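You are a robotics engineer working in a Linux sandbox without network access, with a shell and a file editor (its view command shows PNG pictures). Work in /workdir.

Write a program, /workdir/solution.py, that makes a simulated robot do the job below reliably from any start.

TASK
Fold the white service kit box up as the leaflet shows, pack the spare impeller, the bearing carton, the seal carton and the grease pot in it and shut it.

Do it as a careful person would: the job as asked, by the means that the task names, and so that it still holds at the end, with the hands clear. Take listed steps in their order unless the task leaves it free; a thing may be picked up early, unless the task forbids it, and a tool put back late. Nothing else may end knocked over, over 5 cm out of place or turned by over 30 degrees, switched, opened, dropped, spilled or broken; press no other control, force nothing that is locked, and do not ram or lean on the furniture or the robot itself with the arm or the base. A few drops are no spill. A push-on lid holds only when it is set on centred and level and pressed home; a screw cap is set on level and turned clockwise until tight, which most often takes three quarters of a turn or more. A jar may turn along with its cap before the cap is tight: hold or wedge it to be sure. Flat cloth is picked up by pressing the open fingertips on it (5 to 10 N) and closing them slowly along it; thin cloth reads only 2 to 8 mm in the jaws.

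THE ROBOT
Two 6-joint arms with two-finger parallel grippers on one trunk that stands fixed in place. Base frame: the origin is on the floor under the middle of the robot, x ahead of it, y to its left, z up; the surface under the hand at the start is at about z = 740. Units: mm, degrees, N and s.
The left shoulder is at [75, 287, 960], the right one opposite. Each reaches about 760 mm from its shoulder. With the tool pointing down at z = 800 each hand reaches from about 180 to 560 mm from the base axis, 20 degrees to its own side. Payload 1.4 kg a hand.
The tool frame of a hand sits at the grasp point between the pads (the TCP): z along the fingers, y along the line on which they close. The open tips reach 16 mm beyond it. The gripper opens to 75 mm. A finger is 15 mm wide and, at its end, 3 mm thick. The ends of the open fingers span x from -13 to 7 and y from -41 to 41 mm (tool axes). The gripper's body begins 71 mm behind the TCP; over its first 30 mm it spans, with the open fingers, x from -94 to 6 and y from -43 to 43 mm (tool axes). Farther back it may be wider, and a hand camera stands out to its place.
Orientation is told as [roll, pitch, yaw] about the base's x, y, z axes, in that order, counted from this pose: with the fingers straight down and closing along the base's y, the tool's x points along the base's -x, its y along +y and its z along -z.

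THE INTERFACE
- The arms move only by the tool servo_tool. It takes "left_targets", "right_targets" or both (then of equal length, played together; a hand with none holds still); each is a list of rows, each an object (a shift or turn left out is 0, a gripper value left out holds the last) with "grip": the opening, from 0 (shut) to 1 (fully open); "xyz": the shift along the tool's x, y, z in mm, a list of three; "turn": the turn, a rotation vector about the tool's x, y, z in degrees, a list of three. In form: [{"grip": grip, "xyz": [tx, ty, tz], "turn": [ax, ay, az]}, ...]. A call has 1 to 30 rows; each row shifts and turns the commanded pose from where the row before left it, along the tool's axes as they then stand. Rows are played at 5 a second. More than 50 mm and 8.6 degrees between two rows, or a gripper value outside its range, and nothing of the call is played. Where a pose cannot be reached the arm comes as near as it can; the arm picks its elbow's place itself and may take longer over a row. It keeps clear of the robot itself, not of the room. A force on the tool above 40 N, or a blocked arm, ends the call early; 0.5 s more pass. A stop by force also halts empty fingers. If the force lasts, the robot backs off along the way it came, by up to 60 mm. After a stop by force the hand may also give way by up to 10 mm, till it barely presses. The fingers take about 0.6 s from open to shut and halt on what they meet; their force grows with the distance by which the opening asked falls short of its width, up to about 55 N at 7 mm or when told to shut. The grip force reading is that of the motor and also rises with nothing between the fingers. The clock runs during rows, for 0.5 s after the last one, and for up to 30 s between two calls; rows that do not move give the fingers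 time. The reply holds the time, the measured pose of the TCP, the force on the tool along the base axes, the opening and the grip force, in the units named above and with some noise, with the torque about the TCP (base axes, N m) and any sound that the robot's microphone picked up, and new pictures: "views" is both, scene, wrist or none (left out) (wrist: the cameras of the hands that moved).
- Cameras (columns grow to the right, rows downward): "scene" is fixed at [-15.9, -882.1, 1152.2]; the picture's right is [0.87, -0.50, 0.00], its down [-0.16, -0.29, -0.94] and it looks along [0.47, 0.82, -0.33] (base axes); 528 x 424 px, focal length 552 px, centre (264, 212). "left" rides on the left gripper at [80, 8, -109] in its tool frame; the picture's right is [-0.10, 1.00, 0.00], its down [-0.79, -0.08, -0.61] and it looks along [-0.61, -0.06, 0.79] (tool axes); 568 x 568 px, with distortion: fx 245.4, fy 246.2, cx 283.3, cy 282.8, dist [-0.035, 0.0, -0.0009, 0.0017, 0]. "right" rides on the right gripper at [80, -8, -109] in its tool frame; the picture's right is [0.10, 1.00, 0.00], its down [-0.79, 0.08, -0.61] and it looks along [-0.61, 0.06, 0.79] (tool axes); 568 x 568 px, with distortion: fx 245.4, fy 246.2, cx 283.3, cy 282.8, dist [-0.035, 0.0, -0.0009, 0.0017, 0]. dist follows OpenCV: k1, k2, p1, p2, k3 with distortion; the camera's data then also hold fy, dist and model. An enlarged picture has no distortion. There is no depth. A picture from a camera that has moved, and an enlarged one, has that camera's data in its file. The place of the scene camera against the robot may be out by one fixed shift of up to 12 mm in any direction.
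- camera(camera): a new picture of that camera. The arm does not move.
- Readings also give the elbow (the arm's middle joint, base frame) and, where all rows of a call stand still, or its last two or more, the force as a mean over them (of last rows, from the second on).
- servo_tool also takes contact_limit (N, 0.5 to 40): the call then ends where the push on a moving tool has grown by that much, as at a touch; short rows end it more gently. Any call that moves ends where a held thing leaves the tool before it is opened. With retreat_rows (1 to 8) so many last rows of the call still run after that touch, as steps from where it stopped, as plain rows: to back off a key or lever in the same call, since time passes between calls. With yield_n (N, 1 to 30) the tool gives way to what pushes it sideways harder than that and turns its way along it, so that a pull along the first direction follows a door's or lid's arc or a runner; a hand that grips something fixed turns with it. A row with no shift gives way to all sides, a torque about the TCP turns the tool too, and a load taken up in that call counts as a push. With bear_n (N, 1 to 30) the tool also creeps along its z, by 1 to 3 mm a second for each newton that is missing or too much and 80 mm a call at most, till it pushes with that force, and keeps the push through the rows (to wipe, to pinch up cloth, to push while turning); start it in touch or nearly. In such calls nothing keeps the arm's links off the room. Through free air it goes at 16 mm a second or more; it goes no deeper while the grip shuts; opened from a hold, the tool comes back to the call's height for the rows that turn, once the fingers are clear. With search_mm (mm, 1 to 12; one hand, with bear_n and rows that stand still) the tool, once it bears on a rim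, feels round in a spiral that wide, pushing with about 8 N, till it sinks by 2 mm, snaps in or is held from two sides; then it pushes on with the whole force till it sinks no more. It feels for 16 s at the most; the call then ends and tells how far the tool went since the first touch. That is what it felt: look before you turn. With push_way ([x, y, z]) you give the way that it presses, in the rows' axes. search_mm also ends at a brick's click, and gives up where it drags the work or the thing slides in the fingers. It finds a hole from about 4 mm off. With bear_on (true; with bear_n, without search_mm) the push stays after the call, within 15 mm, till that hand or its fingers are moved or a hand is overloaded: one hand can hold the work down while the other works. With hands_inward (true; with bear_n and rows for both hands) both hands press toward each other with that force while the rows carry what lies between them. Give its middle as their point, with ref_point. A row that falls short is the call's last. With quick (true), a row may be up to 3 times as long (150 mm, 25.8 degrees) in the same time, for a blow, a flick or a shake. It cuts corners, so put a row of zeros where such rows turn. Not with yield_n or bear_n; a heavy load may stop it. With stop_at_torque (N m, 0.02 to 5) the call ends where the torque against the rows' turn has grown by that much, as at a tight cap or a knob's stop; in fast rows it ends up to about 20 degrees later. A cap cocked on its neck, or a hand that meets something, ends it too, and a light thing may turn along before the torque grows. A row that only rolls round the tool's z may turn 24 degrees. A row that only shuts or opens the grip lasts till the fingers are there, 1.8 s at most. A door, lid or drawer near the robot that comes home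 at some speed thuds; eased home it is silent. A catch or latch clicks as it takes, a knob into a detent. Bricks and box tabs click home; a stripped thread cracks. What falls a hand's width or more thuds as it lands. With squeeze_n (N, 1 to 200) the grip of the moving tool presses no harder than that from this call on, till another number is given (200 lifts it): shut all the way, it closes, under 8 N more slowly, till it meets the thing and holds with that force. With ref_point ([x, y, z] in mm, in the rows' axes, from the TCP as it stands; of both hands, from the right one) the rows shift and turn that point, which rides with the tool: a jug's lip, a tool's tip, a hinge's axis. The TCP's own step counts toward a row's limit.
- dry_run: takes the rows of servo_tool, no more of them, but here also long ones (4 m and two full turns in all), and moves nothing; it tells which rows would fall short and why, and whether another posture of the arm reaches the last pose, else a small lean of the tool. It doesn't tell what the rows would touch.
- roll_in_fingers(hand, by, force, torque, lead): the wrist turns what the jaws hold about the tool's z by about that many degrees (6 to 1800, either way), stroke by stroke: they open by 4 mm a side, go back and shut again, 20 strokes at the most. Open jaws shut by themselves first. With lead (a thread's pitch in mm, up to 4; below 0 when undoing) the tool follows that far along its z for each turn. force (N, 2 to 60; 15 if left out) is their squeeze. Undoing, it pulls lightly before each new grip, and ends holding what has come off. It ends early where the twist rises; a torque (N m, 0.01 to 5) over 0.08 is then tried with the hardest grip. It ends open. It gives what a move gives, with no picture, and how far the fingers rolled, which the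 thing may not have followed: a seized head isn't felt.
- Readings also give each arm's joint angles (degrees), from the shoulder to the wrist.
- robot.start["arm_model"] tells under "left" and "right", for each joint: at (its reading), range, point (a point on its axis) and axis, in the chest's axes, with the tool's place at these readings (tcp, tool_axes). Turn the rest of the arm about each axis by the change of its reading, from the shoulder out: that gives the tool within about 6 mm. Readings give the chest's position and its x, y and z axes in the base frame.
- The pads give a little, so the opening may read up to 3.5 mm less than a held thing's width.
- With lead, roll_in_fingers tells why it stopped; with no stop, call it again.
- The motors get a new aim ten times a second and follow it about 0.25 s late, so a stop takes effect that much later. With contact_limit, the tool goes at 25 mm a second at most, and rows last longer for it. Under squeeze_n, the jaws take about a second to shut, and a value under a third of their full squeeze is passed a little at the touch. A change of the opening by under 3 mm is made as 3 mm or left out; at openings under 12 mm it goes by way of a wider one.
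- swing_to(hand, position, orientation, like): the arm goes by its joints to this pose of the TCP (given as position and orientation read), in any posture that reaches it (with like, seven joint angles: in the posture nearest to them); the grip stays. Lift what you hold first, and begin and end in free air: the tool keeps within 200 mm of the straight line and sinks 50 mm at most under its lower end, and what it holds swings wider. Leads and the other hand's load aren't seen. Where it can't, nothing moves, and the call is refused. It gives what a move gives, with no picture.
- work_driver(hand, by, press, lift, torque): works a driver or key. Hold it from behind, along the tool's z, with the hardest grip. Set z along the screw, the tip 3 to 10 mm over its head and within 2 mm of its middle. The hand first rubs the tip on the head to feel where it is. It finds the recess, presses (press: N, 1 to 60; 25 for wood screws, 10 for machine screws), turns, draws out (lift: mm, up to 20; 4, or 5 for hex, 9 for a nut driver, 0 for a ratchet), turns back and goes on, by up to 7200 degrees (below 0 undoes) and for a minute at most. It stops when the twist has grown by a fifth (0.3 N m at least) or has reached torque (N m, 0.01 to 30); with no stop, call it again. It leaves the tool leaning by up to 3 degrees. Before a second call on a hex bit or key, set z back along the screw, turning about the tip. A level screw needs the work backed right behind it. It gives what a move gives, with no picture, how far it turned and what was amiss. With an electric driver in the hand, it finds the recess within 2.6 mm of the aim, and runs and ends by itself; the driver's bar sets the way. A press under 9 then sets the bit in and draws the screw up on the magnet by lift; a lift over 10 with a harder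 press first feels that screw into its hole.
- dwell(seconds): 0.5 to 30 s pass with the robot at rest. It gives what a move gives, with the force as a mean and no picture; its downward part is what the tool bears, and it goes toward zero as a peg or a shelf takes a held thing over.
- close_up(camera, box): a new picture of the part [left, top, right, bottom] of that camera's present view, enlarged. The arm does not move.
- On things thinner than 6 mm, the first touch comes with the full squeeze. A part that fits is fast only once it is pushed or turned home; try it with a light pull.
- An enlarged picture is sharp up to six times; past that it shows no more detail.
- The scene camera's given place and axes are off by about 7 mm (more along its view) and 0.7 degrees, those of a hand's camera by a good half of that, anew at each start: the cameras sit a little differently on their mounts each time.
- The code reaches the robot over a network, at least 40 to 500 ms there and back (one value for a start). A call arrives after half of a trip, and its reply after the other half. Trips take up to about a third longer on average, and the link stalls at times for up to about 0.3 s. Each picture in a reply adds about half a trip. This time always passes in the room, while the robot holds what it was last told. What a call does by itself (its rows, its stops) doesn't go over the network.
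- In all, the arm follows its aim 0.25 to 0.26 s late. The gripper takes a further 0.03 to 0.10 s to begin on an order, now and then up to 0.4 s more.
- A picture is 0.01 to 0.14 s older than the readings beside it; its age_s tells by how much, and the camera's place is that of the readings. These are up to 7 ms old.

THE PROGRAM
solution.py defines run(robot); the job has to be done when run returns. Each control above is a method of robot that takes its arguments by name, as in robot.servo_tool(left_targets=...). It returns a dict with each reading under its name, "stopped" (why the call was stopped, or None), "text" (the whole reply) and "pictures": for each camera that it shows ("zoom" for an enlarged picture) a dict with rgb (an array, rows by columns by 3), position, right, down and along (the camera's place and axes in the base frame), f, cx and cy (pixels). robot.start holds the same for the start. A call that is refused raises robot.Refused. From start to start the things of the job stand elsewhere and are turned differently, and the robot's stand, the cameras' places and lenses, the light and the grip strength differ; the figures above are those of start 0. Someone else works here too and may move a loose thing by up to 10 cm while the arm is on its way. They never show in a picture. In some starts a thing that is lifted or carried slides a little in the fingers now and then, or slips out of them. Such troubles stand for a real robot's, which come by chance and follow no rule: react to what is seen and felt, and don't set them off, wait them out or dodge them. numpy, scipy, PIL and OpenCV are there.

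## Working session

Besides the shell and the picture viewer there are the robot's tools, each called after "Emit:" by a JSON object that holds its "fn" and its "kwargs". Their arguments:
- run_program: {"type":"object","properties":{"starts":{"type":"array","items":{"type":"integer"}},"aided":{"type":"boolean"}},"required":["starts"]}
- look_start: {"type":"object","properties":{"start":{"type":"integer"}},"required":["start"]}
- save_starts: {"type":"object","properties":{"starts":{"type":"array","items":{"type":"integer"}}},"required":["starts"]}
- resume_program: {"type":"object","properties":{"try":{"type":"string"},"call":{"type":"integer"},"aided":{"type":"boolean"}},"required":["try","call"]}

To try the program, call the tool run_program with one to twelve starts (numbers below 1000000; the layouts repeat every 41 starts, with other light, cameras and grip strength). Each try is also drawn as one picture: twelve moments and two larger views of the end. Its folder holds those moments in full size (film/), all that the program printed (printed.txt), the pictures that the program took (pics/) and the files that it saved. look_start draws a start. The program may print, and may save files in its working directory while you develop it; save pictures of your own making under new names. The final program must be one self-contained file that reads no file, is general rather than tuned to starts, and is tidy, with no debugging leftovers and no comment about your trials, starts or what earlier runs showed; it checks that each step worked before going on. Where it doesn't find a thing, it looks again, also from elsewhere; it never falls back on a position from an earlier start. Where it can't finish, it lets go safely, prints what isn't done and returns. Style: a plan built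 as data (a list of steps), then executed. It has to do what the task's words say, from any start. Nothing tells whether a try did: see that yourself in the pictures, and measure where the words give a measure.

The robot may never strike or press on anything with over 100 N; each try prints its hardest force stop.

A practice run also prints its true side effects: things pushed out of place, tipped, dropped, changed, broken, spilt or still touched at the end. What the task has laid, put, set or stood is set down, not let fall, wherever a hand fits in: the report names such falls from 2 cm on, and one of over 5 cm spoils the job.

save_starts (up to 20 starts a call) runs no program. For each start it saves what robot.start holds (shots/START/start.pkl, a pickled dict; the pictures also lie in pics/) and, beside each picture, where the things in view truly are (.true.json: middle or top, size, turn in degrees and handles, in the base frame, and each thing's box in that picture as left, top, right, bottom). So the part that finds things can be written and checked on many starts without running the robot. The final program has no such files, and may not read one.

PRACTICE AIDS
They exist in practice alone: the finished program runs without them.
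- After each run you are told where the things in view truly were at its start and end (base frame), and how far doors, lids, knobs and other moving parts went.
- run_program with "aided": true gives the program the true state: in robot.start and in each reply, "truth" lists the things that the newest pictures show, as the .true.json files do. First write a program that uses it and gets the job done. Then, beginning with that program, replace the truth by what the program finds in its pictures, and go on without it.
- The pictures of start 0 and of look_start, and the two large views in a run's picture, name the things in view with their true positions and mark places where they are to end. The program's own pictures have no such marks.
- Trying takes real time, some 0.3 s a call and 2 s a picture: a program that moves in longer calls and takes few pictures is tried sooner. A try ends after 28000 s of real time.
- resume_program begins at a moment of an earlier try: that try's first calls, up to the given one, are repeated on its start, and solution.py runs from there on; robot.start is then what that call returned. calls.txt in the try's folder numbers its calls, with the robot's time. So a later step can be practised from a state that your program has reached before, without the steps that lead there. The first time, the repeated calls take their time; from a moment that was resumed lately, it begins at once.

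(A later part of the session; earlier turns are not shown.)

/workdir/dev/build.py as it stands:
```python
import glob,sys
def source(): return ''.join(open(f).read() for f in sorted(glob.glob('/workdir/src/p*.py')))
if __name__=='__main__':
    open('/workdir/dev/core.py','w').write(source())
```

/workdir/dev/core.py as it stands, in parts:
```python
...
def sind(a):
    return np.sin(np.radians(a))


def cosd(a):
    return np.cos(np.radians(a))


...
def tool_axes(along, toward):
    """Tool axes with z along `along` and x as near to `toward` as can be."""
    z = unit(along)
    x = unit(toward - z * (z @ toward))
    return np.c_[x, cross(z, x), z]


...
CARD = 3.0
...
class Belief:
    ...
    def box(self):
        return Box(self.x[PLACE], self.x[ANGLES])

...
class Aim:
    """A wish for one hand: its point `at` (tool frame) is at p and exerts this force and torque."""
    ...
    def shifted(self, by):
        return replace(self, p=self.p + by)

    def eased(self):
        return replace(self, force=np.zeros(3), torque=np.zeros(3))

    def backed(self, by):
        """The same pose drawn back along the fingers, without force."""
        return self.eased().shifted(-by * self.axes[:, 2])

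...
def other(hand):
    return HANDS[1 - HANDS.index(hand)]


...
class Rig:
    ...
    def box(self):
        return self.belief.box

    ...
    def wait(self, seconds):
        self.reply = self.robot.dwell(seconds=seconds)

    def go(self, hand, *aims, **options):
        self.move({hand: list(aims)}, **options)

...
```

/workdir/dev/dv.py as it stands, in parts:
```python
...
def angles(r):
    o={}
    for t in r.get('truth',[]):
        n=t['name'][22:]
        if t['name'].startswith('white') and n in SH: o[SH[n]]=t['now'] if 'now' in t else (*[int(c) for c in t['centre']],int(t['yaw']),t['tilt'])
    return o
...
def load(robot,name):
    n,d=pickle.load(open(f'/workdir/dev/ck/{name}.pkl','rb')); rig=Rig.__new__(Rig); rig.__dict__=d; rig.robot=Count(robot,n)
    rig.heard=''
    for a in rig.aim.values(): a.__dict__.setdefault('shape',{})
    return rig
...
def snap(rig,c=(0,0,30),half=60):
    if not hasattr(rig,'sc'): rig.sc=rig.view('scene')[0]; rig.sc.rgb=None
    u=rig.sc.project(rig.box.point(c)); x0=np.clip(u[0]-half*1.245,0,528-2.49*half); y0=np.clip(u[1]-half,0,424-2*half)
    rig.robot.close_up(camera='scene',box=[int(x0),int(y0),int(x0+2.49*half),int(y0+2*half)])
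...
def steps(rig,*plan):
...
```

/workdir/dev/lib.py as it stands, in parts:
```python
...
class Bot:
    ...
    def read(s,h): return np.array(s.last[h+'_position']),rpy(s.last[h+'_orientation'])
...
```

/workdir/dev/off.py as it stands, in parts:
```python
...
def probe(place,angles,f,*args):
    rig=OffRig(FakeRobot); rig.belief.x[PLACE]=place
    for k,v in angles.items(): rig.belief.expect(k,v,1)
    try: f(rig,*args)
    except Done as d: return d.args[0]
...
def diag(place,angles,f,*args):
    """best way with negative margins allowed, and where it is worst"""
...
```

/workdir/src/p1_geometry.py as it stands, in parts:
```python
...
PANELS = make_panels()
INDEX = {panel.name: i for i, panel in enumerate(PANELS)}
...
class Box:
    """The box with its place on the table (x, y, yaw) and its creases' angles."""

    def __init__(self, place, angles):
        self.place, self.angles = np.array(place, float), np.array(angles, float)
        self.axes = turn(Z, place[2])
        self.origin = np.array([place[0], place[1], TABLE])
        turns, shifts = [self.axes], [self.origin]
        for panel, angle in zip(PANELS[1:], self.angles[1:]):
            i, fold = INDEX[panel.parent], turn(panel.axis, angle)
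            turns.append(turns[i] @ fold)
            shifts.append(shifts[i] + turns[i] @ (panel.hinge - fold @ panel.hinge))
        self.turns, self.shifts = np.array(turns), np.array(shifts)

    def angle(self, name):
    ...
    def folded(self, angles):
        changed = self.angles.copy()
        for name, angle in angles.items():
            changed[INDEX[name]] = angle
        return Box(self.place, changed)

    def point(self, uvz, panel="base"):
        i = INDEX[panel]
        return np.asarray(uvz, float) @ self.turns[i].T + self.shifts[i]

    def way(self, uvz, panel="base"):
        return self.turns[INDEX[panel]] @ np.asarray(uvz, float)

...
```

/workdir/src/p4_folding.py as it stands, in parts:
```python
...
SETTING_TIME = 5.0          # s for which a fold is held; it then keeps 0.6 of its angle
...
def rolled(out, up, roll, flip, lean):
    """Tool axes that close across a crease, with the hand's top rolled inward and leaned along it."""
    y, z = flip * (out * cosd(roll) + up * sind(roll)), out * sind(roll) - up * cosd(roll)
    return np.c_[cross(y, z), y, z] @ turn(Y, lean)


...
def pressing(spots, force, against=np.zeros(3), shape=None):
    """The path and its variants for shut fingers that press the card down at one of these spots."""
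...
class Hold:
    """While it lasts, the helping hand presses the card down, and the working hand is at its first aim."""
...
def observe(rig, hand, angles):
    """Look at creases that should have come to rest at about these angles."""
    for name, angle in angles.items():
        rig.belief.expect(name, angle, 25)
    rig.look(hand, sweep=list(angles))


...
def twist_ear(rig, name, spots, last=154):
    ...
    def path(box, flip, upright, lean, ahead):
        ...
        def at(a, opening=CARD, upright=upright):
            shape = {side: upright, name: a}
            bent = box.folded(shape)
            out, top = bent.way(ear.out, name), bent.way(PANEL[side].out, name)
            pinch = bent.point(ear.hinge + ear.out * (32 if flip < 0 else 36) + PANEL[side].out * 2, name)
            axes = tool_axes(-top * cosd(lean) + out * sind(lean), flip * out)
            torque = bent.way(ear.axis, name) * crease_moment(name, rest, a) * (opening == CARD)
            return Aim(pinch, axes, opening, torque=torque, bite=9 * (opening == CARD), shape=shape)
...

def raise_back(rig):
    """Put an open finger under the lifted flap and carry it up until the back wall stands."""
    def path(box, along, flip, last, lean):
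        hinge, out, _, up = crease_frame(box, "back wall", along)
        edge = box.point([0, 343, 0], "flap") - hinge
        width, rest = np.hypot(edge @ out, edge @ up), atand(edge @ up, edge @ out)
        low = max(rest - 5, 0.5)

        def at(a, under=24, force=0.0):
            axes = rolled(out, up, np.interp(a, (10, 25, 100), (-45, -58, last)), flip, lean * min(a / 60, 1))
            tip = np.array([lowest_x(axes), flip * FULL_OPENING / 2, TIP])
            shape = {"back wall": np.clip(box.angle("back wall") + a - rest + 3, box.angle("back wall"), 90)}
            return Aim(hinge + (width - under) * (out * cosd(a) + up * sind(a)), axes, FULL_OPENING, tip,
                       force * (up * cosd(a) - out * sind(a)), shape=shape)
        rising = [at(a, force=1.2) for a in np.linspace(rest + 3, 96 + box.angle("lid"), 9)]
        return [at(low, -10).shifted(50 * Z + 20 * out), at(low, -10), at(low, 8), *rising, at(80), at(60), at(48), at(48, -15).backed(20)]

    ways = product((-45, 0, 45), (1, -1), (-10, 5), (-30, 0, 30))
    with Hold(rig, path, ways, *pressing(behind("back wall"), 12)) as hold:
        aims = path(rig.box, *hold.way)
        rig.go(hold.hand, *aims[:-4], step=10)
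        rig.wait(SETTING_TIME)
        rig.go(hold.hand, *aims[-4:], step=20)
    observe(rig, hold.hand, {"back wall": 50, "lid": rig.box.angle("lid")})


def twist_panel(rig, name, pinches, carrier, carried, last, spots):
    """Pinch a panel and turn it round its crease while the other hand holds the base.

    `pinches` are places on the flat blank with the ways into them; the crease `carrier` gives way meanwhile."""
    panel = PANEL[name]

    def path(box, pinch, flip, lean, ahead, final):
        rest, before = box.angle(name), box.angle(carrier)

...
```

```bash
cd /workdir && cat dev/dv.py dev/off.py solution.py; cat dev/t15.py
```

```text
"""development helpers: counting robot, checkpoints, truth printing, overlays"""
import sys,pickle,os; sys.path.insert(0,'/workdir/dev')
from core import *
import core
np.set_printoptions(precision=1,suppress=True,linewidth=170)
SH={'':'box','right side':'RS','left side':'LS','right front ear':'RFE','left front ear':'LFE','right back ear':'RBE','left back ear':'LBE','front wall':'FW','wall top':'WT','inner wall':'IW','back wall':'BW','lid':'LID','lid flap':'FL','right lid wing':'RW','left lid wing':'LW'}
PN={'RS':'right side','LS':'left side','RFE':'right front ear','LFE':'left front ear','RBE':'right back ear','LBE':'left back ear','FW':'front wall','WT':'wall top','IW':'inner wall','BW':'back wall','LID':'lid','FL':'flap','RW':'right wing','LW':'left wing'}
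def angles(r):
    o={}
    for t in r.get('truth',[]):
        n=t['name'][22:]
        if t['name'].startswith('white') and n in SH: o[SH[n]]=t['now'] if 'now' in t else (*[int(c) for c in t['centre']],int(t['yaw']),t['tilt'])
    return o
class Count:
    def __init__(s,robot,n=0): s._r=robot; s.n=n; s.start=robot.start; s.Refused=robot.Refused; s.last=robot.start; s.shown={}
    def __getattr__(s,k):
        f=getattr(s._r,k)
        def g(**kw):
            s.n+=1; r=f(**kw); s.last=r
            if r.get('stopped') or (k=='servo_tool' and 'short' in r['text']): print('ODD',s.n,r.get('stopped'),[l for l in r['text'].split('\n') if 'short' in l])
            snd=[l for l in r.get('text','').split('\n') if any(w in l for w in ('click','thud','crack','sound','heard'))]
            if snd: print('SOUND',s.n,snd)
            return r
        return g
def show(rig,only=None):
    a=angles(rig.robot.last); old=rig.robot.shown; o=' '.join(f'{k}={v}'.replace(' ','') if k=='box' else f'{k}={v:.0f}' for k,v in sorted(a.items()) if (v!=old.get(k) if k=='box' else abs(v-old.get(k,0))>.9))
    old.update({k:v for k,v in a.items() if k=='box' or abs(v-old.get(k,0))>.9}); return o
def rep(rig,tag,h=None):
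    s=''
    if h: s=f'{rig.box.local(rig.where(h)).round()} e{(rig.box.axes.T@(rig.where(h)-rig.aim[h].p)).round()} F{(rig.box.axes.T@rig.felt(h)).round()} w{rig.opening(h):.0f}'
    print(tag,' '.join(s.replace('.','').split()),show(rig))
def save(rig,name):
    d={k:v for k,v in rig.__dict__.items() if k!='robot'}; d['reply']={k:v for k,v in rig.reply.items() if k!='pictures'}
    pickle.dump((rig.robot.n,d),open(f'/workdir/dev/ck/{name}.pkl','wb')); print('CK',name,os.path.basename(os.getcwd()),'call',rig.robot.n,'t',rig.reply['time'])
def load(robot,name):
    n,d=pickle.load(open(f'/workdir/dev/ck/{name}.pkl','rb')); rig=Rig.__new__(Rig); rig.__dict__=d; rig.robot=Count(robot,n)
    rig.heard=''
    for a in rig.aim.values(): a.__dict__.setdefault('shape',{})
    return rig
def fresh(robot):
    rig=Rig(Count(robot)); t=[t for t in robot.start['truth'] if t['name']=='white service kit box'][0]; rig.belief.x[PLACE]=*t['centre'][:2],t['yaw']; return rig
def snap(rig,c=(0,0,30),half=60):
    if not hasattr(rig,'sc'): rig.sc=rig.view('scene')[0]; rig.sc.rgb=None
    u=rig.sc.project(rig.box.point(c)); x0=np.clip(u[0]-half*1.245,0,528-2.49*half); y0=np.clip(u[1]-half,0,424-2*half)
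    rig.robot.close_up(camera='scene',box=[int(x0),int(y0),int(x0+2.49*half),int(y0+2*half)])
_see=Belief.see_box; NV=[0]
def see(self,name,view,q,mount,sweep=()):
    r=_see(self,name,view,q,mount,sweep); im=cv2.resize(np.clip(view.rgb[...,::-1],0,255).astype(np.uint8),None,fx=1.5,fy=1.5)
    if hasattr(view,'marks'):
        for u,g in zip(view.project(view.marks[0]),view.marks[1]): cv2.circle(im,tuple(int(c*1.5+.75) for c in u),1,(0,200,0) if g else (0,0,255),-1)
    os.makedirs('fit',exist_ok=True); NV[0]+=1; cv2.imwrite(f'fit/{NV[0]:03d}_{name}{"" if r else "_X"}.jpg',im); return r
Belief.see_box=see
def park(rig,h): rig.travel(h,Aim(np.array([290,-400.*side_of(h),930]),turn(Z,-15*side_of(h))@DOWN,75))
def calibrate(rig,h):
    s=side_of(h); c=rig.box.point([0,30,0])
    for k,(az,tilt,roll,d) in enumerate(((0,10,0,40),(-60,25,20,-10),(60,25,-25,20),(0,40,0,30),(80,15,25,-20))):
        out=unit((c-shoulder(h))*[1,1,0]); R=turn(cross(out,Z),tilt)@turn(out,roll*s)@tool_axes(-Z,turn(Z,az*s)@-out)
        rig.travel(h,Aim(c-out*(d+30)+Z*100,R,75))
        if k==0: rig.look_at_fingers(h)
        if not rig.look(h): print('look failed',h,k)
def straddle(B,name,along,d,phi,w,sgn,lean=0,press=0,lift=0,z=0,clamp=False):
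    """inner fingertip d inside the crease of `name`, hand rolled inward by phi; sgn=+1: tool y points outward"""
    P=PANELS[INDEX[name]]; o,a,n=(B.way(v,P.parent) for v in (P.out,P.axis,Z)); h=B.point(P.hinge,P.parent)+a*along+n*1.5
    y=o*cosd(phi)+n*sind(phi); zt=o*sind(phi)-n*cosd(phi); R=np.c_[cross(sgn*y,zt),sgn*y,zt]@turn(Y,lean)
    x=0.5+np.clip(-np.sign(R[2,0])*abs(lean),-5.5,5.5)
    at=np.array([x,-sgn*(w/2+np.clip(1.5+phi/3,0,3)),TIP]); F=-zt*lift
    return Aim(h-o*d+n*z,R,w,at,-n*press+F,cross(y*w/1000,F),clamp)
def best_sgn(rig,h,f):
    return max((1,-1),key=lambda s:min(joint_room(rig.belief.link_angles(h,a.tcp,a.axes)) for a in f(s)))
def compliance(rig,h):
    L=chain(h,rig.wished[h]); J=cross(L[2],rig.aim[h].p-L[3])
    return J.T@(J/STIFFNESS[:,None])/1000*np.pi/180
def lead(rig,h,aim,extra,cap=25,gain=0.8,**k):
    rig.go(h,replace(aim,force=aim.force+extra),**k); e=aim.p-rig.where(h)
    extra=extra+gain*np.linalg.solve(compliance(rig,h),e); return extra*min(1,cap/max(norm(extra),1e-6))
import itertools
def margins(rig,h,a,box=None,others=None):
    q=rig.belief.link_angles(h,a.tcp,a.axes); L=chain(h,q); push=cross(L[2],a.p-L[3])@a.force/1000+L[2]@a.torque
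    c=q+push/STIFFNESS*1.1; off=rig.belief.x[SLOT[h]][:6]
    m={'joint':min(joint_room(q),joint_room(c)),'lag':(72-norm(chain(h,c)[0]-L[0]))/2}
    if m['joint']<-10: return m
    sc,rad=arm_capsules(h,c,a.opening); seg,rad=arm_capsules(h,q+off,a.opening); m['body']=min(body_room(sc,rad),body_room(seg,rad))/1.5
    pts=(seg[:,0]+(seg[:,1]-seg[:,0])*np.linspace(0,1,5)[:,None,None]).reshape(-1,3); r=np.tile(rad,5); far=(pts-a.tcp)@a.axes[:,2]<-12
    m['table']=(pts[far,2]-r[far]).min()-TABLE
    m['leaf']=(np.maximum(np.maximum(0.9*(575+0.45*(pts[:,2]-TABLE)-pts[:,0]),pts[:,2]-1020),abs(pts[:,1])-380)-r).min()/1.5
    if box is not None: m['card']=(box.distance(pts[far])-r[far]).min()*2
    if others is not None: m['arm']=min((segment_gaps(s,others[0])-rad[:,None]-others[1]).min() for s in (seg,sc))/2
    return m
def pick(rig,cands,others=None,tag=''):
    """cands: iterable of (key,hand,[(aim,box)])"""
    best=None
    for key,h,path in cands:
        M={}
        for a,b in path:
            for k,v in margins(rig,h,a,b,others).items(): M[k]=min(M.get(k,99),v)
            s=-8*np.log(sum(np.exp(-v/8) for v in M.values()))
            if best and s<best[0]: break
        else: best=s,key,h,path,M
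    print('pick',tag,best[1],best[2],{k:int(v) for k,v in best[4].items() if v<12}); return best[1:4]
def swept(rig,h,aims):
    S=[]
    for a in aims:
        q=rig.belief.link_angles(h,a.tcp,a.axes); L=chain(h,q); push=cross(L[2],a.p-L[3])@a.force/1000
        S+=[arm_capsules(h,q,a.opening),arm_capsules(h,q+push/STIFFNESS,a.opening)]
    return [np.concatenate(p) for p in zip(*S)]
def holder(rig,g,spots,F,others,box=None):
    def c():
        for sp,az,tx,ty in itertools.product(spots,range(0,360,45),(-.2,0,.2,.4),(-.2,0,.2,.4)):
            yield (sp,az,tx,ty),g,[(Aim(rig.box.point([*sp,3]),tool_axes([tx,ty*side_of(g),-1],turn(Z,az)@X),0,force=-F*Z),box or rig.box)]
    return pick(rig,c(),others,'hold')[2][0][0]
def press(rig,g,a):
    b=replace(a,force=0*Z); rig.travel(g,b.shifted(60*Z)); rig.go(g,b,a)
def unpress(rig,g):
    b=replace(rig.aim[g],force=0*Z); rig.go(g,b,b.shifted(70*Z),step=20)
def cmp(rig,tag=''):
    """belief against truth, with a fresh scene picture for the truth"""
    rig.robot.camera(camera='scene'); a=angles(rig.robot.last); B=rig.box; old=rig.robot.shown; o=[]
    for k,v in sorted(a.items()):
        if k=='box': o.append('d(%.0f,%.0f,%.1f)'%(B.place[0]-v[0],B.place[1]-v[1],(B.place[2]-v[3]+180)%360-180)+f'@{v[0]},{v[1]},{v[3]}'+(f' tilt{v[4]}' if v[4] else '')); continue
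        b=B.angle(PN[k])
        if abs(v-old.get(k,0))>1.5 or abs(b-v)>5: o.append(f'{k}={v:.0f}/{b:.0f}'); old[k]=v
    print(f't{rig.reply["time"]:.0f}',tag,*o)
def do(rig,f,*a,**k):
    f(rig,*a,**k); cmp(rig,f.__name__+' '+(a[0] if a and isinstance(a[0],str) else ''))
BASE=[(u,v) for u in (-35,0,35) for v in (-55,55)]
LID=[(u,v) for u in (-30,30) for v in (170,200)]
EARH=[(u,v) for u in (-40,40) for v in (-120,-50,50,120)]
DRAG=[[(u,v) for u in (-50,0,50) for v in (-120,-50)],[(u,v) for u in (-50,0,50) for v in (160,220)]]
_play=Rig.play; LAST={}
def play(self,poses,rows_per_call,*pa,**o):
    try: _play(self,poses,rows_per_call,*pa,**o)
    finally:
        if isinstance(self.robot,Count):
            B=self.box; s=f'{self.robot.n} {sys._getframe(3 if sys._getframe(2).f_code.co_name=="go" else 2).f_code.co_name[:9]}'
            for h in poses:
                a=self.aim[h]; p,R=self.pose(h); f=lambda v:','.join(f'{c:.0f}' for c in v)
                s+=f' {h[0]}@{f(B.local(self.where(h)))} e{f(B.axes.T@(self.where(h)-a.p))} r{f(B.axes.T@rotvec(R@a.axes.T))} F{f(B.axes.T@self.felt(h))} w{self.opening(h):.0f}/{self.reply[h+"_finger_force"]:.0f}'
            for k,v in angles(self.robot.last).items():
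                if k=='box':
                    if k not in LAST or max(abs(np.subtract(v,LAST[k])))>1.5: s+=f' box{f(v)}'; LAST[k]=v
                elif abs(v-LAST.get(k,0))>1.2: s+=f' {k}={v:.0f}'; LAST[k]=v
            pickle.dump((self.robot.n,{h:(poses[h][-1][:2],self.read_pose(h),self.felt(h),self.reply[h+'_ft_torque'],self.heading[h].copy(),self.aim[h].force) for h in poses},self.reply['stopped']),open('raw.pkl','ab'))
            open('log.txt','a').write(s.replace('-0,','0,').replace('-0 ','0 ')+'\n')
Rig.play=play
_cp=Rig.choose_pair; _ch=Rig.choose
def cp(self,*a): r=_cp(self,*a); open('log.txt','a').write(f'  pair {r}\n'.replace('np.float64','')); return r
def ch(self,*a): r=_ch(self,*a); open('log.txt','a').write(f'  choose {r}\n'.replace('np.float64','')); return r
Rig.choose_pair=cp; Rig.choose=ch

_ob=core.observe; CHEAT=True
def ob(rig,hand,ang):
    if CHEAT:
        for k,v in ang.items(): rig.belief.expect(k,v,10)
        rig.robot.camera(camera='scene')
        for k,v in angles(rig.robot.last).items():
            if k=='box': rig.belief.x[PLACE]=*v[:2],v[3]; rig.belief.nudged(2,1)
            else: rig.belief.expect(PN[k],v,.5)
        rig.look(hand); return
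    _ob(rig,hand,ang); open('log.txt','a').write('  seen '+' '.join(f'{k}={rig.box.angle(k):.0f}' for k in ang)+'\n')
core.observe=ob
def steps(rig,*plan):
    for f,*a in plan:
        try:
            if isinstance(f,str): save(rig,f)
            else: do(rig,f,*a)
        except Trouble as t:
            print('TROUBLE',f.__name__,a[:1],t); return False
    return True

def goto(rig,goal):
    for _ in range(3):
        d=np.subtract(goal,rig.box.place); d[2]=(d[2]+180)%360-180
        if abs(d[0])<7 and abs(d[1])<20 and abs(d[2])<4: return
        drag(rig,rig.box.place+d*1.12,DRAG); core.observe(rig,'left',{})
TRAY=list(product((-30,30),(-30,20)))
def wing(rig,n,t): twist_panel(rig,n+' wing',[((123 if n=='right' else -123),274,0,-1)],'back wall',(15,30,50,70,88),t,TRAY)
def flap(rig,t): twist_panel(rig,'flap',[(u,329,0,-1) for u in (-40,0,40)],'back wall',(10,25,40),t,TRAY)
def filming(rig,fn,where,half=40):
    """scene close-up round the working point after each call made by fn"""
    old=Rig.play
    def p(self,poses,*a,**k):
        old(self,poses,*a,**k)
        if sys._getframe(3).f_code.co_name==fn: snap(self,where(self),half)
    Rig.play=p
"""offline rig for feasibility scans"""
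import sys; sys.path.insert(0,'/workdir/dev')
from core import *
import core,pickle,time
np.set_printoptions(precision=1,suppress=True,linewidth=170)
class Done(Exception): pass
class FakeRobot:
    start=pickle.load(open('/workdir/shots/0/start.pkl','rb'))
class OffRig(Rig):
    def choose(s,path,ways,hands=HANDS):
        b=s.rank(path,ways,hands); raise Done((b[0][0],b[0][1],b[0][2],b[0][4]) if b else None)
    def choose_pair(s,path,ways,helping,helps,m):
        try: h,w,hp=Rig.choose_pair(s,path,ways,helping,helps,m)
        except Trouble: raise Done(None)
        a=s.rank(path,[w],[h])[0]; b=s.rank(helping,[hp],[other(h)])[0]; gap=arm_room(s.sweep(h,a[3]),s.sweep(other(h),b[3]))
        raise Done((soft_min([a[0],b[0],gap/2]),h,(w,hp),{**a[4],**{'H'+k:v for k,v in b[4].items()},'gap':gap/2,'twist':m(a[3],b[3])}))
def probe(place,angles,f,*args):
    rig=OffRig(FakeRobot); rig.belief.x[PLACE]=place
    for k,v in angles.items(): rig.belief.expect(k,v,1)
    try: f(rig,*args)
    except Done as d: return d.args[0]
def brief(r):
    if r is None: return 'X'
    k=min(r[3],key=r[3].get); return f'{r[1][0]}{r[3][k]:.0f}{k[:3]}'
def diag(place,angles,f,*args):
    """best way with negative margins allowed, and where it is worst"""
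    class D(OffRig):
        def one(s,path,ways,hands):
            out=[]
            for hand in hands:
                best=None
                for w in ways:
                    aims=path(s.box,*w); ms=[s.margins(hand,a,s.box.folded(a.shape)) for a in aims]
                    least={}
                    for i,m in enumerate(ms):
                        for k,v in m.items():
                            if v<least.get(k,(99,))[0]: least[k]=(round(v),i)
                    sc=soft_min(v[0] for v in least.values())
                    if best is None or sc>best[0]: best=(round(sc),hand[0],tuple(round(c) if np.isscalar(c) and abs(c)>=1 else c for c in w),{k:v for k,v in least.items() if v[0]<10})
                out.append(best)
            return out
        def choose(s,path,ways,hands=HANDS): raise Done(s.one(path,list(ways),hands))
        def choose_pair(s,path,ways,helping,helps,m): raise Done(s.one(path,list(ways),HANDS)+['H']+s.one(helping,list(helps)[::3],HANDS))
    rig=D(FakeRobot); rig.belief.x[PLACE]=place
    for k,v in angles.items(): rig.belief.expect(k,v,1)
    try: f(rig,*args)
    except Done as d: print(args[0] if args else f.__name__,*d.args[0])
def solo(place,angles,f,*args):
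    class D(OffRig):
        def choose(s,path,ways,hands=HANDS): raise Done(s.rank(path,ways,hands))
        def choose_pair(s,path,ways,helping,helps,m): raise Done(s.rank(path,ways))
    rig=D(FakeRobot); rig.belief.x[PLACE]=place
    for k,v in angles.items(): rig.belief.expect(k,v,1)
    try: f(rig,*args)
    except Done as d:
        if not d.args[0]: return 'X'.ljust(8)
        _,h,w,_,m=d.args[0][0]; m={k:v for k,v in m.items() if k!='card'}; k=min(m,key=m.get); return f'{h[0]}{m[k]:.0f}{k[:3]}'.ljust(8)
import sys; sys.path.insert(0,'/workdir/dev')
from dv import *
def run(robot):
    rig=load(robot,'front')
    steps(rig,(raise_edge,'back wall',28,'flap',5),(snap,(0,200,40),70),('braised',),(raise_back,),(snap,(0,150,80),70),('back',),(wing,'right',115),(wing,'right',152),(wing,'left',115),(wing,'left',152),('wings',),(snap,(0,150,80),70),(flap,152),('flap',)); snap(rig,(0,150,80),70)
from off import *
S={'left side':89,'right side':89,'front wall':90,'wall top':81,'inner wall':98,**{n:90 for n in INDEX if 'ear' in n}}
r=probe((389,29,181),S,raise_back); print(r[:3],{k:int(v) for k,v in r[3].items()})
r=probe((385,38,180),{},raise_edge,'left side',60); print(r and (r[:3],{k:int(v) for k,v in r[3].items()}))
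r=probe((385,38,180),{'left side':28},fold_over,'left side',145,behind('left side',(50,90))); print(r and (r[:3],{k:int(v) for k,v in r[3].items()}))
r=probe((416,35,180),{'left side':80,'right side':10},fold_over,'right side',145,behind('right side',(50,90))); print(r and (r[:3],{k:int(v) for k,v in r[3].items()}))
print(brief(probe((416,35,180),{'left side':80},lift_edge,'right side')))
```

```bash
cd /workdir && cat src/p2_sight.py; cat dev/lg dev/ls dev/mont.py; ls runs/055_start0 runs/055_start0/pics | head -40
```

```text
# --------------------------------------------------------------------------- seeing

def rim_samples():
    """Points along the panels' rims: place, outward normal, panel and whether the rim is cut."""
    rims = []
    for i, panel in enumerate(PANELS):
        for k, (a, b) in enumerate(zip(panel.corners, np.roll(panel.corners, -1, 0))):
            rims.append((a, b, panel.normals[k], i, k not in panel.creases))
    for s in (-1, 1):
        rims.append(([36 * s, -79, CARD / 2], [70 * s, -79, CARD / 2], -Y, 0, True))
    samples = []
    for a, b, normal, i, cut in rims:
        a, b = np.array(a, float), np.array(b, float)
        count = int((norm(b - a) - 3) / 5)
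        for t in (np.arange(count) + 0.8) / (count + 0.6):
            p = a + (b - a) * t
            on_tab = PANELS[i].name == "inner wall" and p[1] < -192 and 33 < abs(p[0]) < 73
            if not on_tab:
                samples.append((p, normal, i, cut))
    return [np.array(column) for column in zip(*samples)]


def lineage():
    """For each panel, the creases that move it."""
    table = np.zeros((len(PANELS), len(PANELS)), bool)
    for i, panel in enumerate(PANELS[1:], 1):
        table[i] = table[INDEX[panel.parent]]
        table[i, i] = True
    return table


RIM, RIM_NORMAL, RIM_PANEL, RIM_CUT = rim_samples()
MOVED_BY = lineage()


class View:
    """A picture with its camera's place."""

    def __init__(self, picture):
        self.rgb = np.asarray(picture["rgb"], np.float32)
        self.eye = np.array(picture["position"], float)
        self.axes = np.c_[picture["right"], picture["down"], picture["along"]]
        self.focal = np.array([picture["f"], picture.get("fy", picture["f"])])
        self.centre = np.array([picture["cx"], picture["cy"]])
        self.dist = picture.get("dist", [0] * 5)
        self.size = np.array(self.rgb.shape[1::-1])
        self.hidden = None      # capsules of the arms when the picture was taken

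    def project(self, points):
        d = (points - self.eye) @ self.axes
        x, y = np.moveaxis(d[..., :2] / np.maximum(d[..., 2:], 1), -1, 0)
        k1, k2, p1, p2, _ = self.dist
        rr = np.minimum(x * x + y * y, 4)
        gain = 1 + k1 * rr + k2 * rr * rr
        bent = [x * gain + 2 * p1 * x * y + p2 * (rr + 2 * x * x), y * gain + p1 * (rr + 2 * y * y) + 2 * p2 * x * y]
        return np.stack(bent, -1) * self.focal + self.centre

    def rays(self, pixels):
        matrix = np.array([[self.focal[0], 0, self.centre[0]], [0, self.focal[1], self.centre[1]], [0, 0, 1]])
        xy = cv2.undistortPoints(np.array(pixels, float).reshape(-1, 1, 2), matrix, np.array(self.dist, float))[:, 0]
        return np.c_[xy, np.ones(len(xy))] @ self.axes.T

    def on_level(self, pixels, z):
        rays = self.rays(pixels)
        return self.eye + rays * ((z - self.eye[2]) / rays[:, 2:])

    def shows(self, points, border=0):
        d, pixels = points - self.eye, self.project(points)
        ahead = d @ self.axes[:, 2] > np.maximum(20, 0.5 * norm(d))
        return ahead & (pixels > border).all(-1) & (pixels < self.size - 1 - border).all(-1)

    def behind_arm(self, points, spare=4):
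        segments, radii = self.hidden
        ends = np.stack([self.eye + unit(points - self.eye) * 35, points], 1)
        return (segment_gaps(ends[:, None], segments) < radii + spare).any(1)


def visible_rims(view, box):
    """The rim points that should show as a step from bright card to something darker."""
    turns = box.turns[RIM_PANEL]
    points = np.einsum("nij,nj->ni", turns, RIM) + box.shifts[RIM_PANEL]
    out, up = np.einsum("nij,nj->ni", turns, RIM_NORMAL), turns[:, :, 2]
    sight = unit(view.eye - points)
    facing = (sight * up).sum(1)
    points = points + up * np.sign(facing)[:, None] * CARD / 2
    distance = norm(view.eye - points)
    seen = view.shows(points, 8) & (abs(facing) > 0.17)
    seen &= box.first_hit(view.eye, points - 2 * out) > 1 - 2 / distance
    dark_edge = RIM_CUT & ((sight * out).sum(1) * CARD * view.focal[0] / distance > 0.9)
    beyond = points + 3.5 * unit(out - sight * (sight * out).sum(1)[:, None])
    seen &= dark_edge | np.isinf(box.first_hit(view.eye, beyond)) | (RIM_CUT & (RIM_PANEL == 0))
    seen[seen] = ~view.behind_arm(points[seen])
    return np.flatnonzero(seen), points[seen], out[seen], cross(up, out)[seen]


def rim_steps(view, points, out, along, reach):
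    """Look across each rim for the step: pixel normal, offset of the step and its strength."""
    pixels = view.project(points)
    tangent = unit(view.project(points + along) - pixels)
    normal = tangent[:, ::-1] * [1, -1]
    normal *= np.sign(((view.project(points + out) - pixels) * normal).sum(1))[:, None]
    if not hasattr(view, "red"):
        view.red = gaussian_filter(view.rgb[..., 0], 0.6)
        view.bright = max(np.percentile(view.red, 97), 120)
    span = int(np.ceil(reach.max())) + 2
    offsets = np.arange(-2 * span, 2 * span + 1) / 2
    spots = pixels[:, None] + normal[:, None] * offsets[None, :, None]
    red = map_coordinates(view.red, [spots[..., 1], spots[..., 0]], order=1, mode="nearest")
    inner, offsets = red[:, :-4], offsets[2:-2]
    step = (inner - red[:, 4:]) / (inner + 20) * (inner > 0.55 * view.bright)
    best = (np.minimum(step, 0.3 + 0.1 * step) * np.exp(-(offsets / reach[:, None]) ** 2)
            * (abs(offsets) <= reach[:, None])).argmax(1)
    rows = np.arange(len(best))
    for _ in range(2):
        best = np.clip(best, 1, len(offsets) - 2)
        best = best - 1 + np.stack([step[rows, best + k] for k in (-1, 0, 1)]).argmax(0)
    best = np.clip(best, 1, len(offsets) - 2)
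    a, b, c = (step[rows, best + k] for k in (-1, 0, 1))
    return normal, offsets[best] + np.clip(0.25 * (a - c) / (a - 2 * b + c - 1e-6), -0.5, 0.5), b


ARM_SPREAD = [0.6, 0.7, 0.8, 1.8, 1.5, 2.8,     # joint offsets, degrees
              2, 2, 2, 0.6, 1.2,                # shift and tilt of the shoulder
              3, 3, 3.5, 0.3, 0.3, 0.3]         # shift and turn of the camera on its mount
SLOT = {"left": slice(0, 17), "right": slice(17, 34), "scene": slice(34, 40)}
PLACE, ANGLES = slice(40, 43), slice(43, 43 + len(PANELS))
SILHOUETTE_TIP = np.array([3.7, FULL_OPENING / 2 + 2.5, TIP])


class Belief:
    """A Kalman filter over the errors of the arms and cameras and the state of the box."""

    def __init__(self):
        self.x = np.zeros(ANGLES.stop)
        self.cov = np.diag(np.r_[ARM_SPREAD * 2, [9] * 3, [0.7] * 3, [8, 8, 3], [0.03] * len(PANELS)] ** 2)

    @property
    def box(self):
        return Box(self.x[PLACE], self.x[ANGLES])

    def loosen(self, index, value, spread):
        if value is not None:
            self.x[index] = value
        self.cov[index, :] = self.cov[:, index] = 0
        self.cov[index, index] = spread ** 2

    def expect(self, name, angle, spread):
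        self.loosen(ANGLES.start + INDEX[name], angle, spread)

    def nudged(self, shift, yaw):
        """The box may have slid by about this much."""
        self.cov[PLACE, PLACE] += np.diag([shift, shift, yaw]) ** 2

    def true_pose(self, hand, q, x=None):
        """Where the tool is when the links stand at the angles q, offsets aside."""
        errors = (self.x if x is None else x)[SLOT[hand]]
        p, axes = chain(hand, q + errors[:6])[:2]
        tilt = spin([*errors[9:11], 0])
        return shoulder(hand) + errors[6:9] + tilt @ (p - shoulder(hand)), tilt @ axes

    def link_angles(self, hand, p, axes):
        """The inverse of true_pose."""
        errors = self.x[SLOT[hand]]
        tilt = spin([*errors[9:11], 0]).T
        return joints_for(hand, shoulder(hand) + tilt @ (p - shoulder(hand) - errors[6:9]), tilt @ axes) - errors[:6]

    def camera(self, name, q, mount, x):
        """A camera's true place and axes; mount is its stated pose on the tool or in the room."""
        errors = x[SLOT[name]][-6:]
        p, axes = (np.zeros(3), np.eye(3)) if name == "scene" else self.true_pose(name, q, x)
        return p + axes @ (mount[0] + errors[:3]), axes @ spin(errors[3:]) @ mount[1]

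    def absorb(self, jacobian, prior, change, information):
        """Take in a fit whose parameters had this prior covariance and moved by `change`."""
        gain = self.cov @ jacobian.T
        self.x += gain @ np.linalg.solve(prior, change)
        self.cov -= gain @ np.linalg.solve(np.eye(len(prior)) + information @ prior, information) @ gain.T
        self.cov = (self.cov + self.cov.T) / 2

    def see_fingers(self, hand, view, mount):
        """The two open fingertips in the hand's own picture tell how its camera sits."""
        dark = cv2.morphologyEx((view.rgb.max(2) < 100).astype(np.uint8), cv2.MORPH_OPEN, np.ones((5, 5)))
        labels = cv2.connectedComponents(dark)[1]
        local = View.__new__(View)
        local.__dict__ = dict(view.__dict__)

        def pixels(x):
            errors = x[SLOT[hand]][-6:]
            local.eye, local.axes = mount[0] + errors[:3], spin(errors[3:]) @ mount[1]
            return local.project(SILHOUETTE_TIP * [[1, -1, 1], [1, 1, 1]]).ravel()

        found, middle = [], view.size[0] // 2
        for half, left in ((labels[:, :middle], 0), (labels[:, middle:], middle)):
            root = half[-5][half[-5] > 0]
            if not len(root):
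                return False
            rows, columns = np.nonzero(half == np.bincount(root).argmax())
            found += [columns[rows <= rows.min() + 4].mean() + left, rows.min() - 0.5]
        miss = found - pixels(self.x)
        jacobian = np.array([pixels(self.x + 0.01 * e) - pixels(self.x) for e in np.eye(len(self.x))]).T * 100
        total = jacobian @ self.cov @ jacobian.T + np.eye(4) * 1.5 ** 2
        if miss @ np.linalg.solve(total, miss) > 25:
            return False
        gain = self.cov @ jacobian.T @ np.linalg.inv(total)
        self.x += gain @ miss
        self.cov -= gain @ jacobian @ self.cov
        return True

    def see_box(self, name, view, q, mount, sweep=()):
        """Fit the box's rims to a picture; returns, by panel, the rim points looked for and found."""
        eye, axes = self.camera(name, q, mount, self.x)
        jacobian = np.zeros((9 + len(PANELS), len(self.x)))
        jacobian[6:, PLACE.start:] = np.eye(3 + len(PANELS))
        for i in range(SLOT[name].start, SLOT[name].stop):
            moved = self.camera(name, q, mount, self.x + 0.01 * np.eye(len(self.x))[i])
            jacobian[:6, i] = np.r_[moved[0] - eye, rotvec(moved[1] @ axes.T)] * 100
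        noise = np.r_[[0.5] * 3, [0.12] * 3, [0.02] * 3, [0.02] * len(PANELS)] ** 2
        prior = jacobian @ self.cov @ jacobian.T + np.diag(noise)
        start = np.r_[np.zeros(6), self.x[PLACE.start:]]
        y, spread, inverse = start.copy(), prior, np.linalg.inv(prior)
        view.eye, view.axes = eye, axes
        for panel in sweep:
            y[9 + INDEX[panel]] = self.best_angle(view, Box(y[6:9], y[9:]), panel)
            spread = spread.copy()
            spread[9 + INDEX[panel], 9 + INDEX[panel]] = 9
        for share in (0.3, 0.4, 0.5, 0.6, 1, 1, 1):
            view.eye, view.axes = eye + y[:3], spin(y[3:6]) @ axes
            box = Box(y[6:9], y[9:])
            index, points, out, along = visible_rims(view, box)
            if len(index) < 12:
                return None
            pixels = view.project(points)
            gradient = np.stack([view.project(points + 0.1 * e) - pixels for e in np.eye(3)], -1) * 10
            motion = np.einsum("nij,nkj->nki", gradient, self.rim_motion(view, box, index, points))
            tangent = unit(view.project(points + along) - pixels)
            across = np.einsum("nki,ni->nk", motion, tangent[:, ::-1] * [1, -1])
            doubt = np.sqrt(np.einsum("nk,kl,nl->n", across, spread, across))
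            scale = np.maximum(norm(gradient[:, 0]), 1)
            normal, offset, strength = rim_steps(view, points, out, along, np.clip(2.5 * doubt + 1.5 * scale, 3, 45))
            across = np.einsum("nki,ni->nk", motion, normal)
            sigma = scale * np.where(RIM_CUT[index], 0.9, 2.5)
            move = np.zeros(len(y))
            for width in (3, 1.5, 0.8, 0.5, 0.4):
                miss = (offset - across @ move) / (0.5 * sigma + 0.5 * doubt * max(width - 0.5, 0))
                weight = (strength > 0.1) / sigma ** 2 / (1 + miss ** 2) ** 2
                information = across.T @ (across * weight[:, None])
                move = np.linalg.solve(information + inverse, across.T @ (weight * offset) + inverse @ (start - y))
            y += move
            spread = (1 - share) ** 2 * spread + np.linalg.inv(information + inverse)
        good = (strength > 0.1) & (abs(offset - across @ move) < 0.9 * sigma)
        view.marks = points, good
        if good.sum() < max(12, 0.4 * len(good)):
            return None
        self.absorb(jacobian, prior, y - start, information)
        panels = RIM_PANEL[index]
        return {panel.name: ((panels == i).sum(), good[panels == i].sum()) for i, panel in enumerate(PANELS)}

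    @staticmethod
    def rim_motion(view, box, index, points):
        """How rim points move against the camera with each parameter of the fit."""
        count, degree = len(points), np.pi / 180
        hinges = np.array([box.point(panel.hinge, panel.name) for panel in PANELS])
        axes = np.array([box.way(panel.axis, panel.name) for panel in PANELS])
        return np.concatenate([
            np.broadcast_to(-np.eye(3), (count, 3, 3)),
            -cross(np.eye(3)[None], (points - view.eye)[:, None]) * degree,
            np.broadcast_to(np.eye(3)[:2], (count, 2, 3)),
            cross(Z, points - box.origin)[:, None] * degree,
            cross(axes[None], points[:, None] - hinges) * degree * MOVED_BY[RIM_PANEL[index]][..., None]], 1)

    @staticmethod
    def best_angle(view, box, panel):
        """Search a crease's whole range for the angle at which the most rim shows."""
        angles, scores = np.arange(0, 131, 2.5), []
        for angle in angles:
            index, points, out, along = visible_rims(view, box.folded({panel: angle}))
            mine = MOVED_BY[RIM_PANEL[index], INDEX[panel]] & RIM_CUT[index]
            score = 0
            if mine.any():
                reach = np.maximum(2, 2.2 * view.focal[0] / norm(points[mine] - view.eye))
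                _, offset, strength = rim_steps(view, points[mine], out[mine], along[mine], reach)
                score = ((strength > 0.1) * (1 - 0.3 * abs(offset) / reach) - 0.35).sum()
            scores.append(score)
        return angles[np.argmax(scores)] if max(scores) > 3 else box.angle(panel)
#!/bin/bash
# usage: lg [run prefix] ; prints log without travel lines
d=$(ls -d /workdir/runs/${1:-0}* | tail -1); grep -v " travel " $d/log.txt
#!/bin/bash
/workdir/dev/lg $1 | grep -v -E " (drag|land|__exit__) " | sed -E 's/^([0-9]+) [a-z_<>]+ /\1 /; s/ r-?[0-9]+,-?[0-9]+,-?[0-9]+//' | cut -c1-130
import sys,glob,cv2,numpy as np
run=sorted(glob.glob('/workdir/runs/*'))[-1] if len(sys.argv)<2 or sys.argv[1]=='-' else glob.glob(f'/workdir/runs/{sys.argv[1]}*')[0]
pat=sys.argv[2] if len(sys.argv)>2 else 'zoom'
f=sorted(x for p in pat.split(',') for x in glob.glob(f'{run}/pics/*{p}*.png'))
if len(sys.argv)>3: f=eval('f['+sys.argv[3]+']') if ':' in sys.argv[3] else [f[int(i)] for i in sys.argv[3].split(',')]
w=int(sys.argv[4]) if len(sys.argv)>4 else 400; nc=min(len(f),max(1,1600//w))
ims=[]
for x in f:
    a=cv2.imread(x); s=min(w/a.shape[1],w*.85/a.shape[0]); a=cv2.resize(a,None,fx=s,fy=s,interpolation=cv2.INTER_AREA); c=np.zeros((int(w*.85)+1,w,3),np.uint8); c[:a.shape[0],:a.shape[1]]=a; cv2.putText(c,x.split('/')[-1][:-4],(3,14),0,.45,(0,255,255)); ims.append(c)
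ims+=[ims[0]*0]*(-len(ims)%nc)
cv2.imwrite('/workdir/view/a.png',np.vstack([np.hstack(ims[i:i+nc]) for i in range(0,len(ims),nc)])); print(run,len(f))
runs/055_start0:
calls.txt
film
film.png
fit
log.txt
pics
printed.txt
raw.pkl
solution.py

runs/055_start0/pics:
336_scene.json
336_scene.png
338_right.json
338_right.png
343_right.json
343_right.png
368_scene.json
368_scene.png
369_right.json
369_right.png
370_scene.json
370_scene.png
371_zoom.json
371_zoom.png
372_scene.json
372_scene.png
373_zoom.json
373_zoom.png
```

View /workdir/start0/pics/000_scene.png

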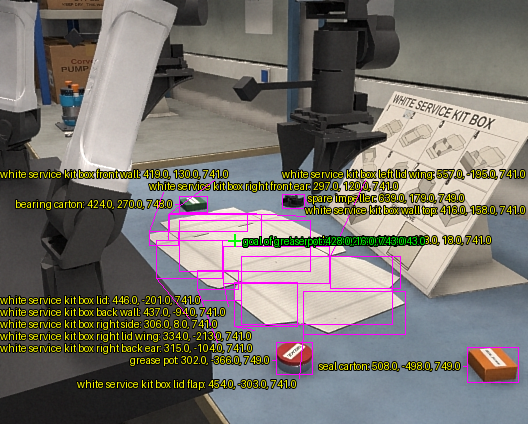

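```bash
cd /workdir && python3 - <<'E'
import re
p='src/p1_geometry.py'; s=open(p).read()
s=s.replace('''    """The box with its place on the table (x, y, yaw) and its creases' angles."""

    def __init__(self, place, angles):''','''    """The box with its place on the table (x, y, yaw), its creases' angles and the panel on which it lies."""

    def __init__(self, place, angles, lying="base"):''')
s=s.replace('''        self.turns, self.shifts = np.array(turns), np.array(shifts)
''','''        level = self.axes @ turns[INDEX[lying]].T
        self.turns, self.shifts = level @ turns, self.origin + (shifts - shifts[INDEX[lying]]) @ level.T
''')
s=s.replace('''        changed = self.angles.copy()
        for name, angle in angles.items():
            changed[INDEX[name]] = angle
        return Box(self.place, changed)''','''        changed = [angles.get(panel.name, angle) for panel, angle in zip(PANELS, self.angles)]
        return Box(self.place, changed, angles.get("lying", "base"))''')
open(p,'w').write(s)
p='src/p4_folding.py'; s=open(p).read()
a=s.index('def raise_back'); b=s.index('def twist_panel')
open('dev/old_raise_back.py','w').write(s[a:b])
s=s[:a]+'''def raise_back(rig, angle=75):
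    """Fold the back wall: one hand keeps it flat, the other pinches the front wall and tips the tray up."""
    def tipped(a):
        return {"back wall": a, "lying": "back wall"}

    def path(box, along, flip, lean, ahead):
        def at(a, opening=10, lift=0.0):
            bent = box.folded(tipped(a))
            axes = rolled(bent.way(-Y), bent.way(Z), ahead, flip, lean)
            return Aim(bent.point([along, -83.2, 32]), axes, opening, force=lift * bent.way(Z), bite=9 * (opening == 10), shape=tipped(a))
        lifting = [at(a, lift=2.5) for a in np.linspace(0, angle, 7)[1:]]
        return [at(0, 36).backed(45), at(0, 36), at(0), *lifting, *[at(a) for a in np.linspace(angle, 0, 5)[1:]], at(0, 36), at(0, 36).backed(45)]

    ways = product((-30, 0, 30), (1, -1), (-25, 0, 25), (0,))
    with Hold(rig, path, ways, *pressing([(u, v) for u in (-15, 15) for v in (112, 122)], 14, shape=tipped(angle))) as hold:
        hand, aims = hold.hand, path(rig.box, *hold.way)
        rig.go(hand, *aims[:2])
        rig.go(hand, aims[2], rest=3, squeeze_n=30)
        for aim in aims[3:9]:
            rig.go(hand, aim, swing=5)
        rig.wait(SETTING_TIME)
        rig.go(hand, *aims[9:11], swing=5)
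        rig.go(other(hand), rig.aim[other(hand)].eased(), rig.aim[other(hand)].eased().shifted(70 * Z), step=20)
        rig.go(hand, *aims[11:], swing=5, squeeze_n=200)
    observe(rig, hand, {"back wall": 0.6 * angle, "lid": rig.box.angle("lid")})


'''+s[b:]
open(p,'w').write(s)
E
python3 dev/build.py; cat > dev/t16.py <<'E'
from off import *
S={'left side':89,'right side':89,'front wall':90,'wall top':81,'inner wall':98,**{n:90 for n in INDEX if 'ear' in n}}
for a in (45,60,75,88):
    r=probe((389,29,181),S,raise_back,a); print(a,r and (r[:3],{k:int(v) for k,v in r[3].items() if v<15}))
E
cd dev && python3 t16.py
```

```text
45 None
60 None
75 None
88 None
```

```bash
cd /workdir/dev && cat > t16.py <<'E'
from off import *
S={'left side':89,'right side':89,'front wall':90,'wall top':81,'inner wall':98,**{n:90 for n in INDEX if 'ear' in n}}
for a in (45,75):
    diag((389,29,181),S,raise_back,a)
E
python3 t16.py
```

```text
45 (-12, 'l', (30, 1, -25, 0), {'joints': (-12, 8)}) (26, 'r', (0, 1, -25, 0), {}) H (5, 'l', ((15, 112), 180, 0.4, 0), {'lag': (6, 0)}) (20, 'r', ((15, 122), 270, -0.2, 0.4), {})
75 (-57, 'l', (-30, 1, -25, 0), {'joints': (-57, 8)}) (25, 'r', (0, 1, -25, 0), {}) H (-2, 'l', ((15, 122), 0, 0.4, 0), {'joints': (-2, 1)}) (16, 'r', ((15, 122), 180, -0.2, 0.4), {})
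```

```bash
cd /workdir && python3 - <<'E'
p='src/p4_folding.py'; s=open(p).read()
a=s.index('def raise_back'); b=s.index('def twist_panel')
t=s[a:b]
t=t.replace('pinches the front wall and tips','pinches a side and tips')
t=t.replace('def path(box, along, flip, lean, ahead):','def path(box, u, flip, lean):')
t=t.replace('def at(a, opening=10, lift=0.0)','def at(a, opening=CARD, lift=0.0)')
t=t.replace('axes = rolled(bent.way(-Y), bent.way(Z), ahead, flip, lean)','axes = tool_axes(bent.way([0, sind(lean), -cosd(lean)]), bent.way(flip * Y))')
t=t.replace('bent.point([along, -83.2, 32])','bent.point([u, -45, 34])').replace('(opening == 10)','(opening == CARD)').replace('at(0, 36)','at(0, 30)')
t=t.replace('ways = product((-30, 0, 30), (1, -1), (-25, 0, 25), (0,))','ways = product((-96.5, 96.5), (1, -1), (15, 30, 45, 55))')
s=s[:a]+t+s[b:]
open(p,'w').write(s)
E
python3 dev/build.py; cd dev; cat > t16.py <<'E'
from off import *
S={'left side':89,'right side':89,'front wall':90,'wall top':81,'inner wall':98,**{n:90 for n in INDEX if 'ear' in n}}
for a in (45,60,75):
    r=probe((389,29,181),S,raise_back,a); print(a,r and (r[:3],{k:int(v) for k,v in r[3].items() if v<15}))
    if not r: diag((389,29,181),S,raise_back,a)
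E
python3 t16.py
```

```text
45 ((np.float64(10.922009901561893), 'left', ((96.5, -1, 45), ((15, 122), 180, -0.2, 0.8))), {})
60 ((np.float64(3.5419429306858428), 'left', ((96.5, -1, 55), ((15, 122), 180, -0.2, 0.8))), {'joints': 13, 'card': 8, 'gap': 13})
75 None
75 (-16, 'l', (-96, -1, 55), {'joints': (-16, 8), 'card': (8, 1)}) (-12, 'r', (96, 1, 15), {'joints': (-12, 14)}) H (-2, 'l', ((15, 122), 0, 0.4, 0), {'joints': (-2, 1)}) (16, 'r', ((15, 122), 180, -0.2, 0.4), {})
```

```bash
cd /workdir && cat > solution.py <<'E'
import sys; sys.path.insert(0,'/workdir/dev')
from dv import *
def run(robot):
    rig=load(robot,'front')
    steps(rig,(raise_back,58),(snap,(0,150,80),70),('back',),(wing,'right',115),(wing,'right',152),(snap,(0,150,80),70),(wing,'left',115),(wing,'left',152),('wings',),(snap,(0,150,80),70),(flap,152),('flap',)); snap(rig,(0,150,80),70)
E
```

```text
(no output)
```

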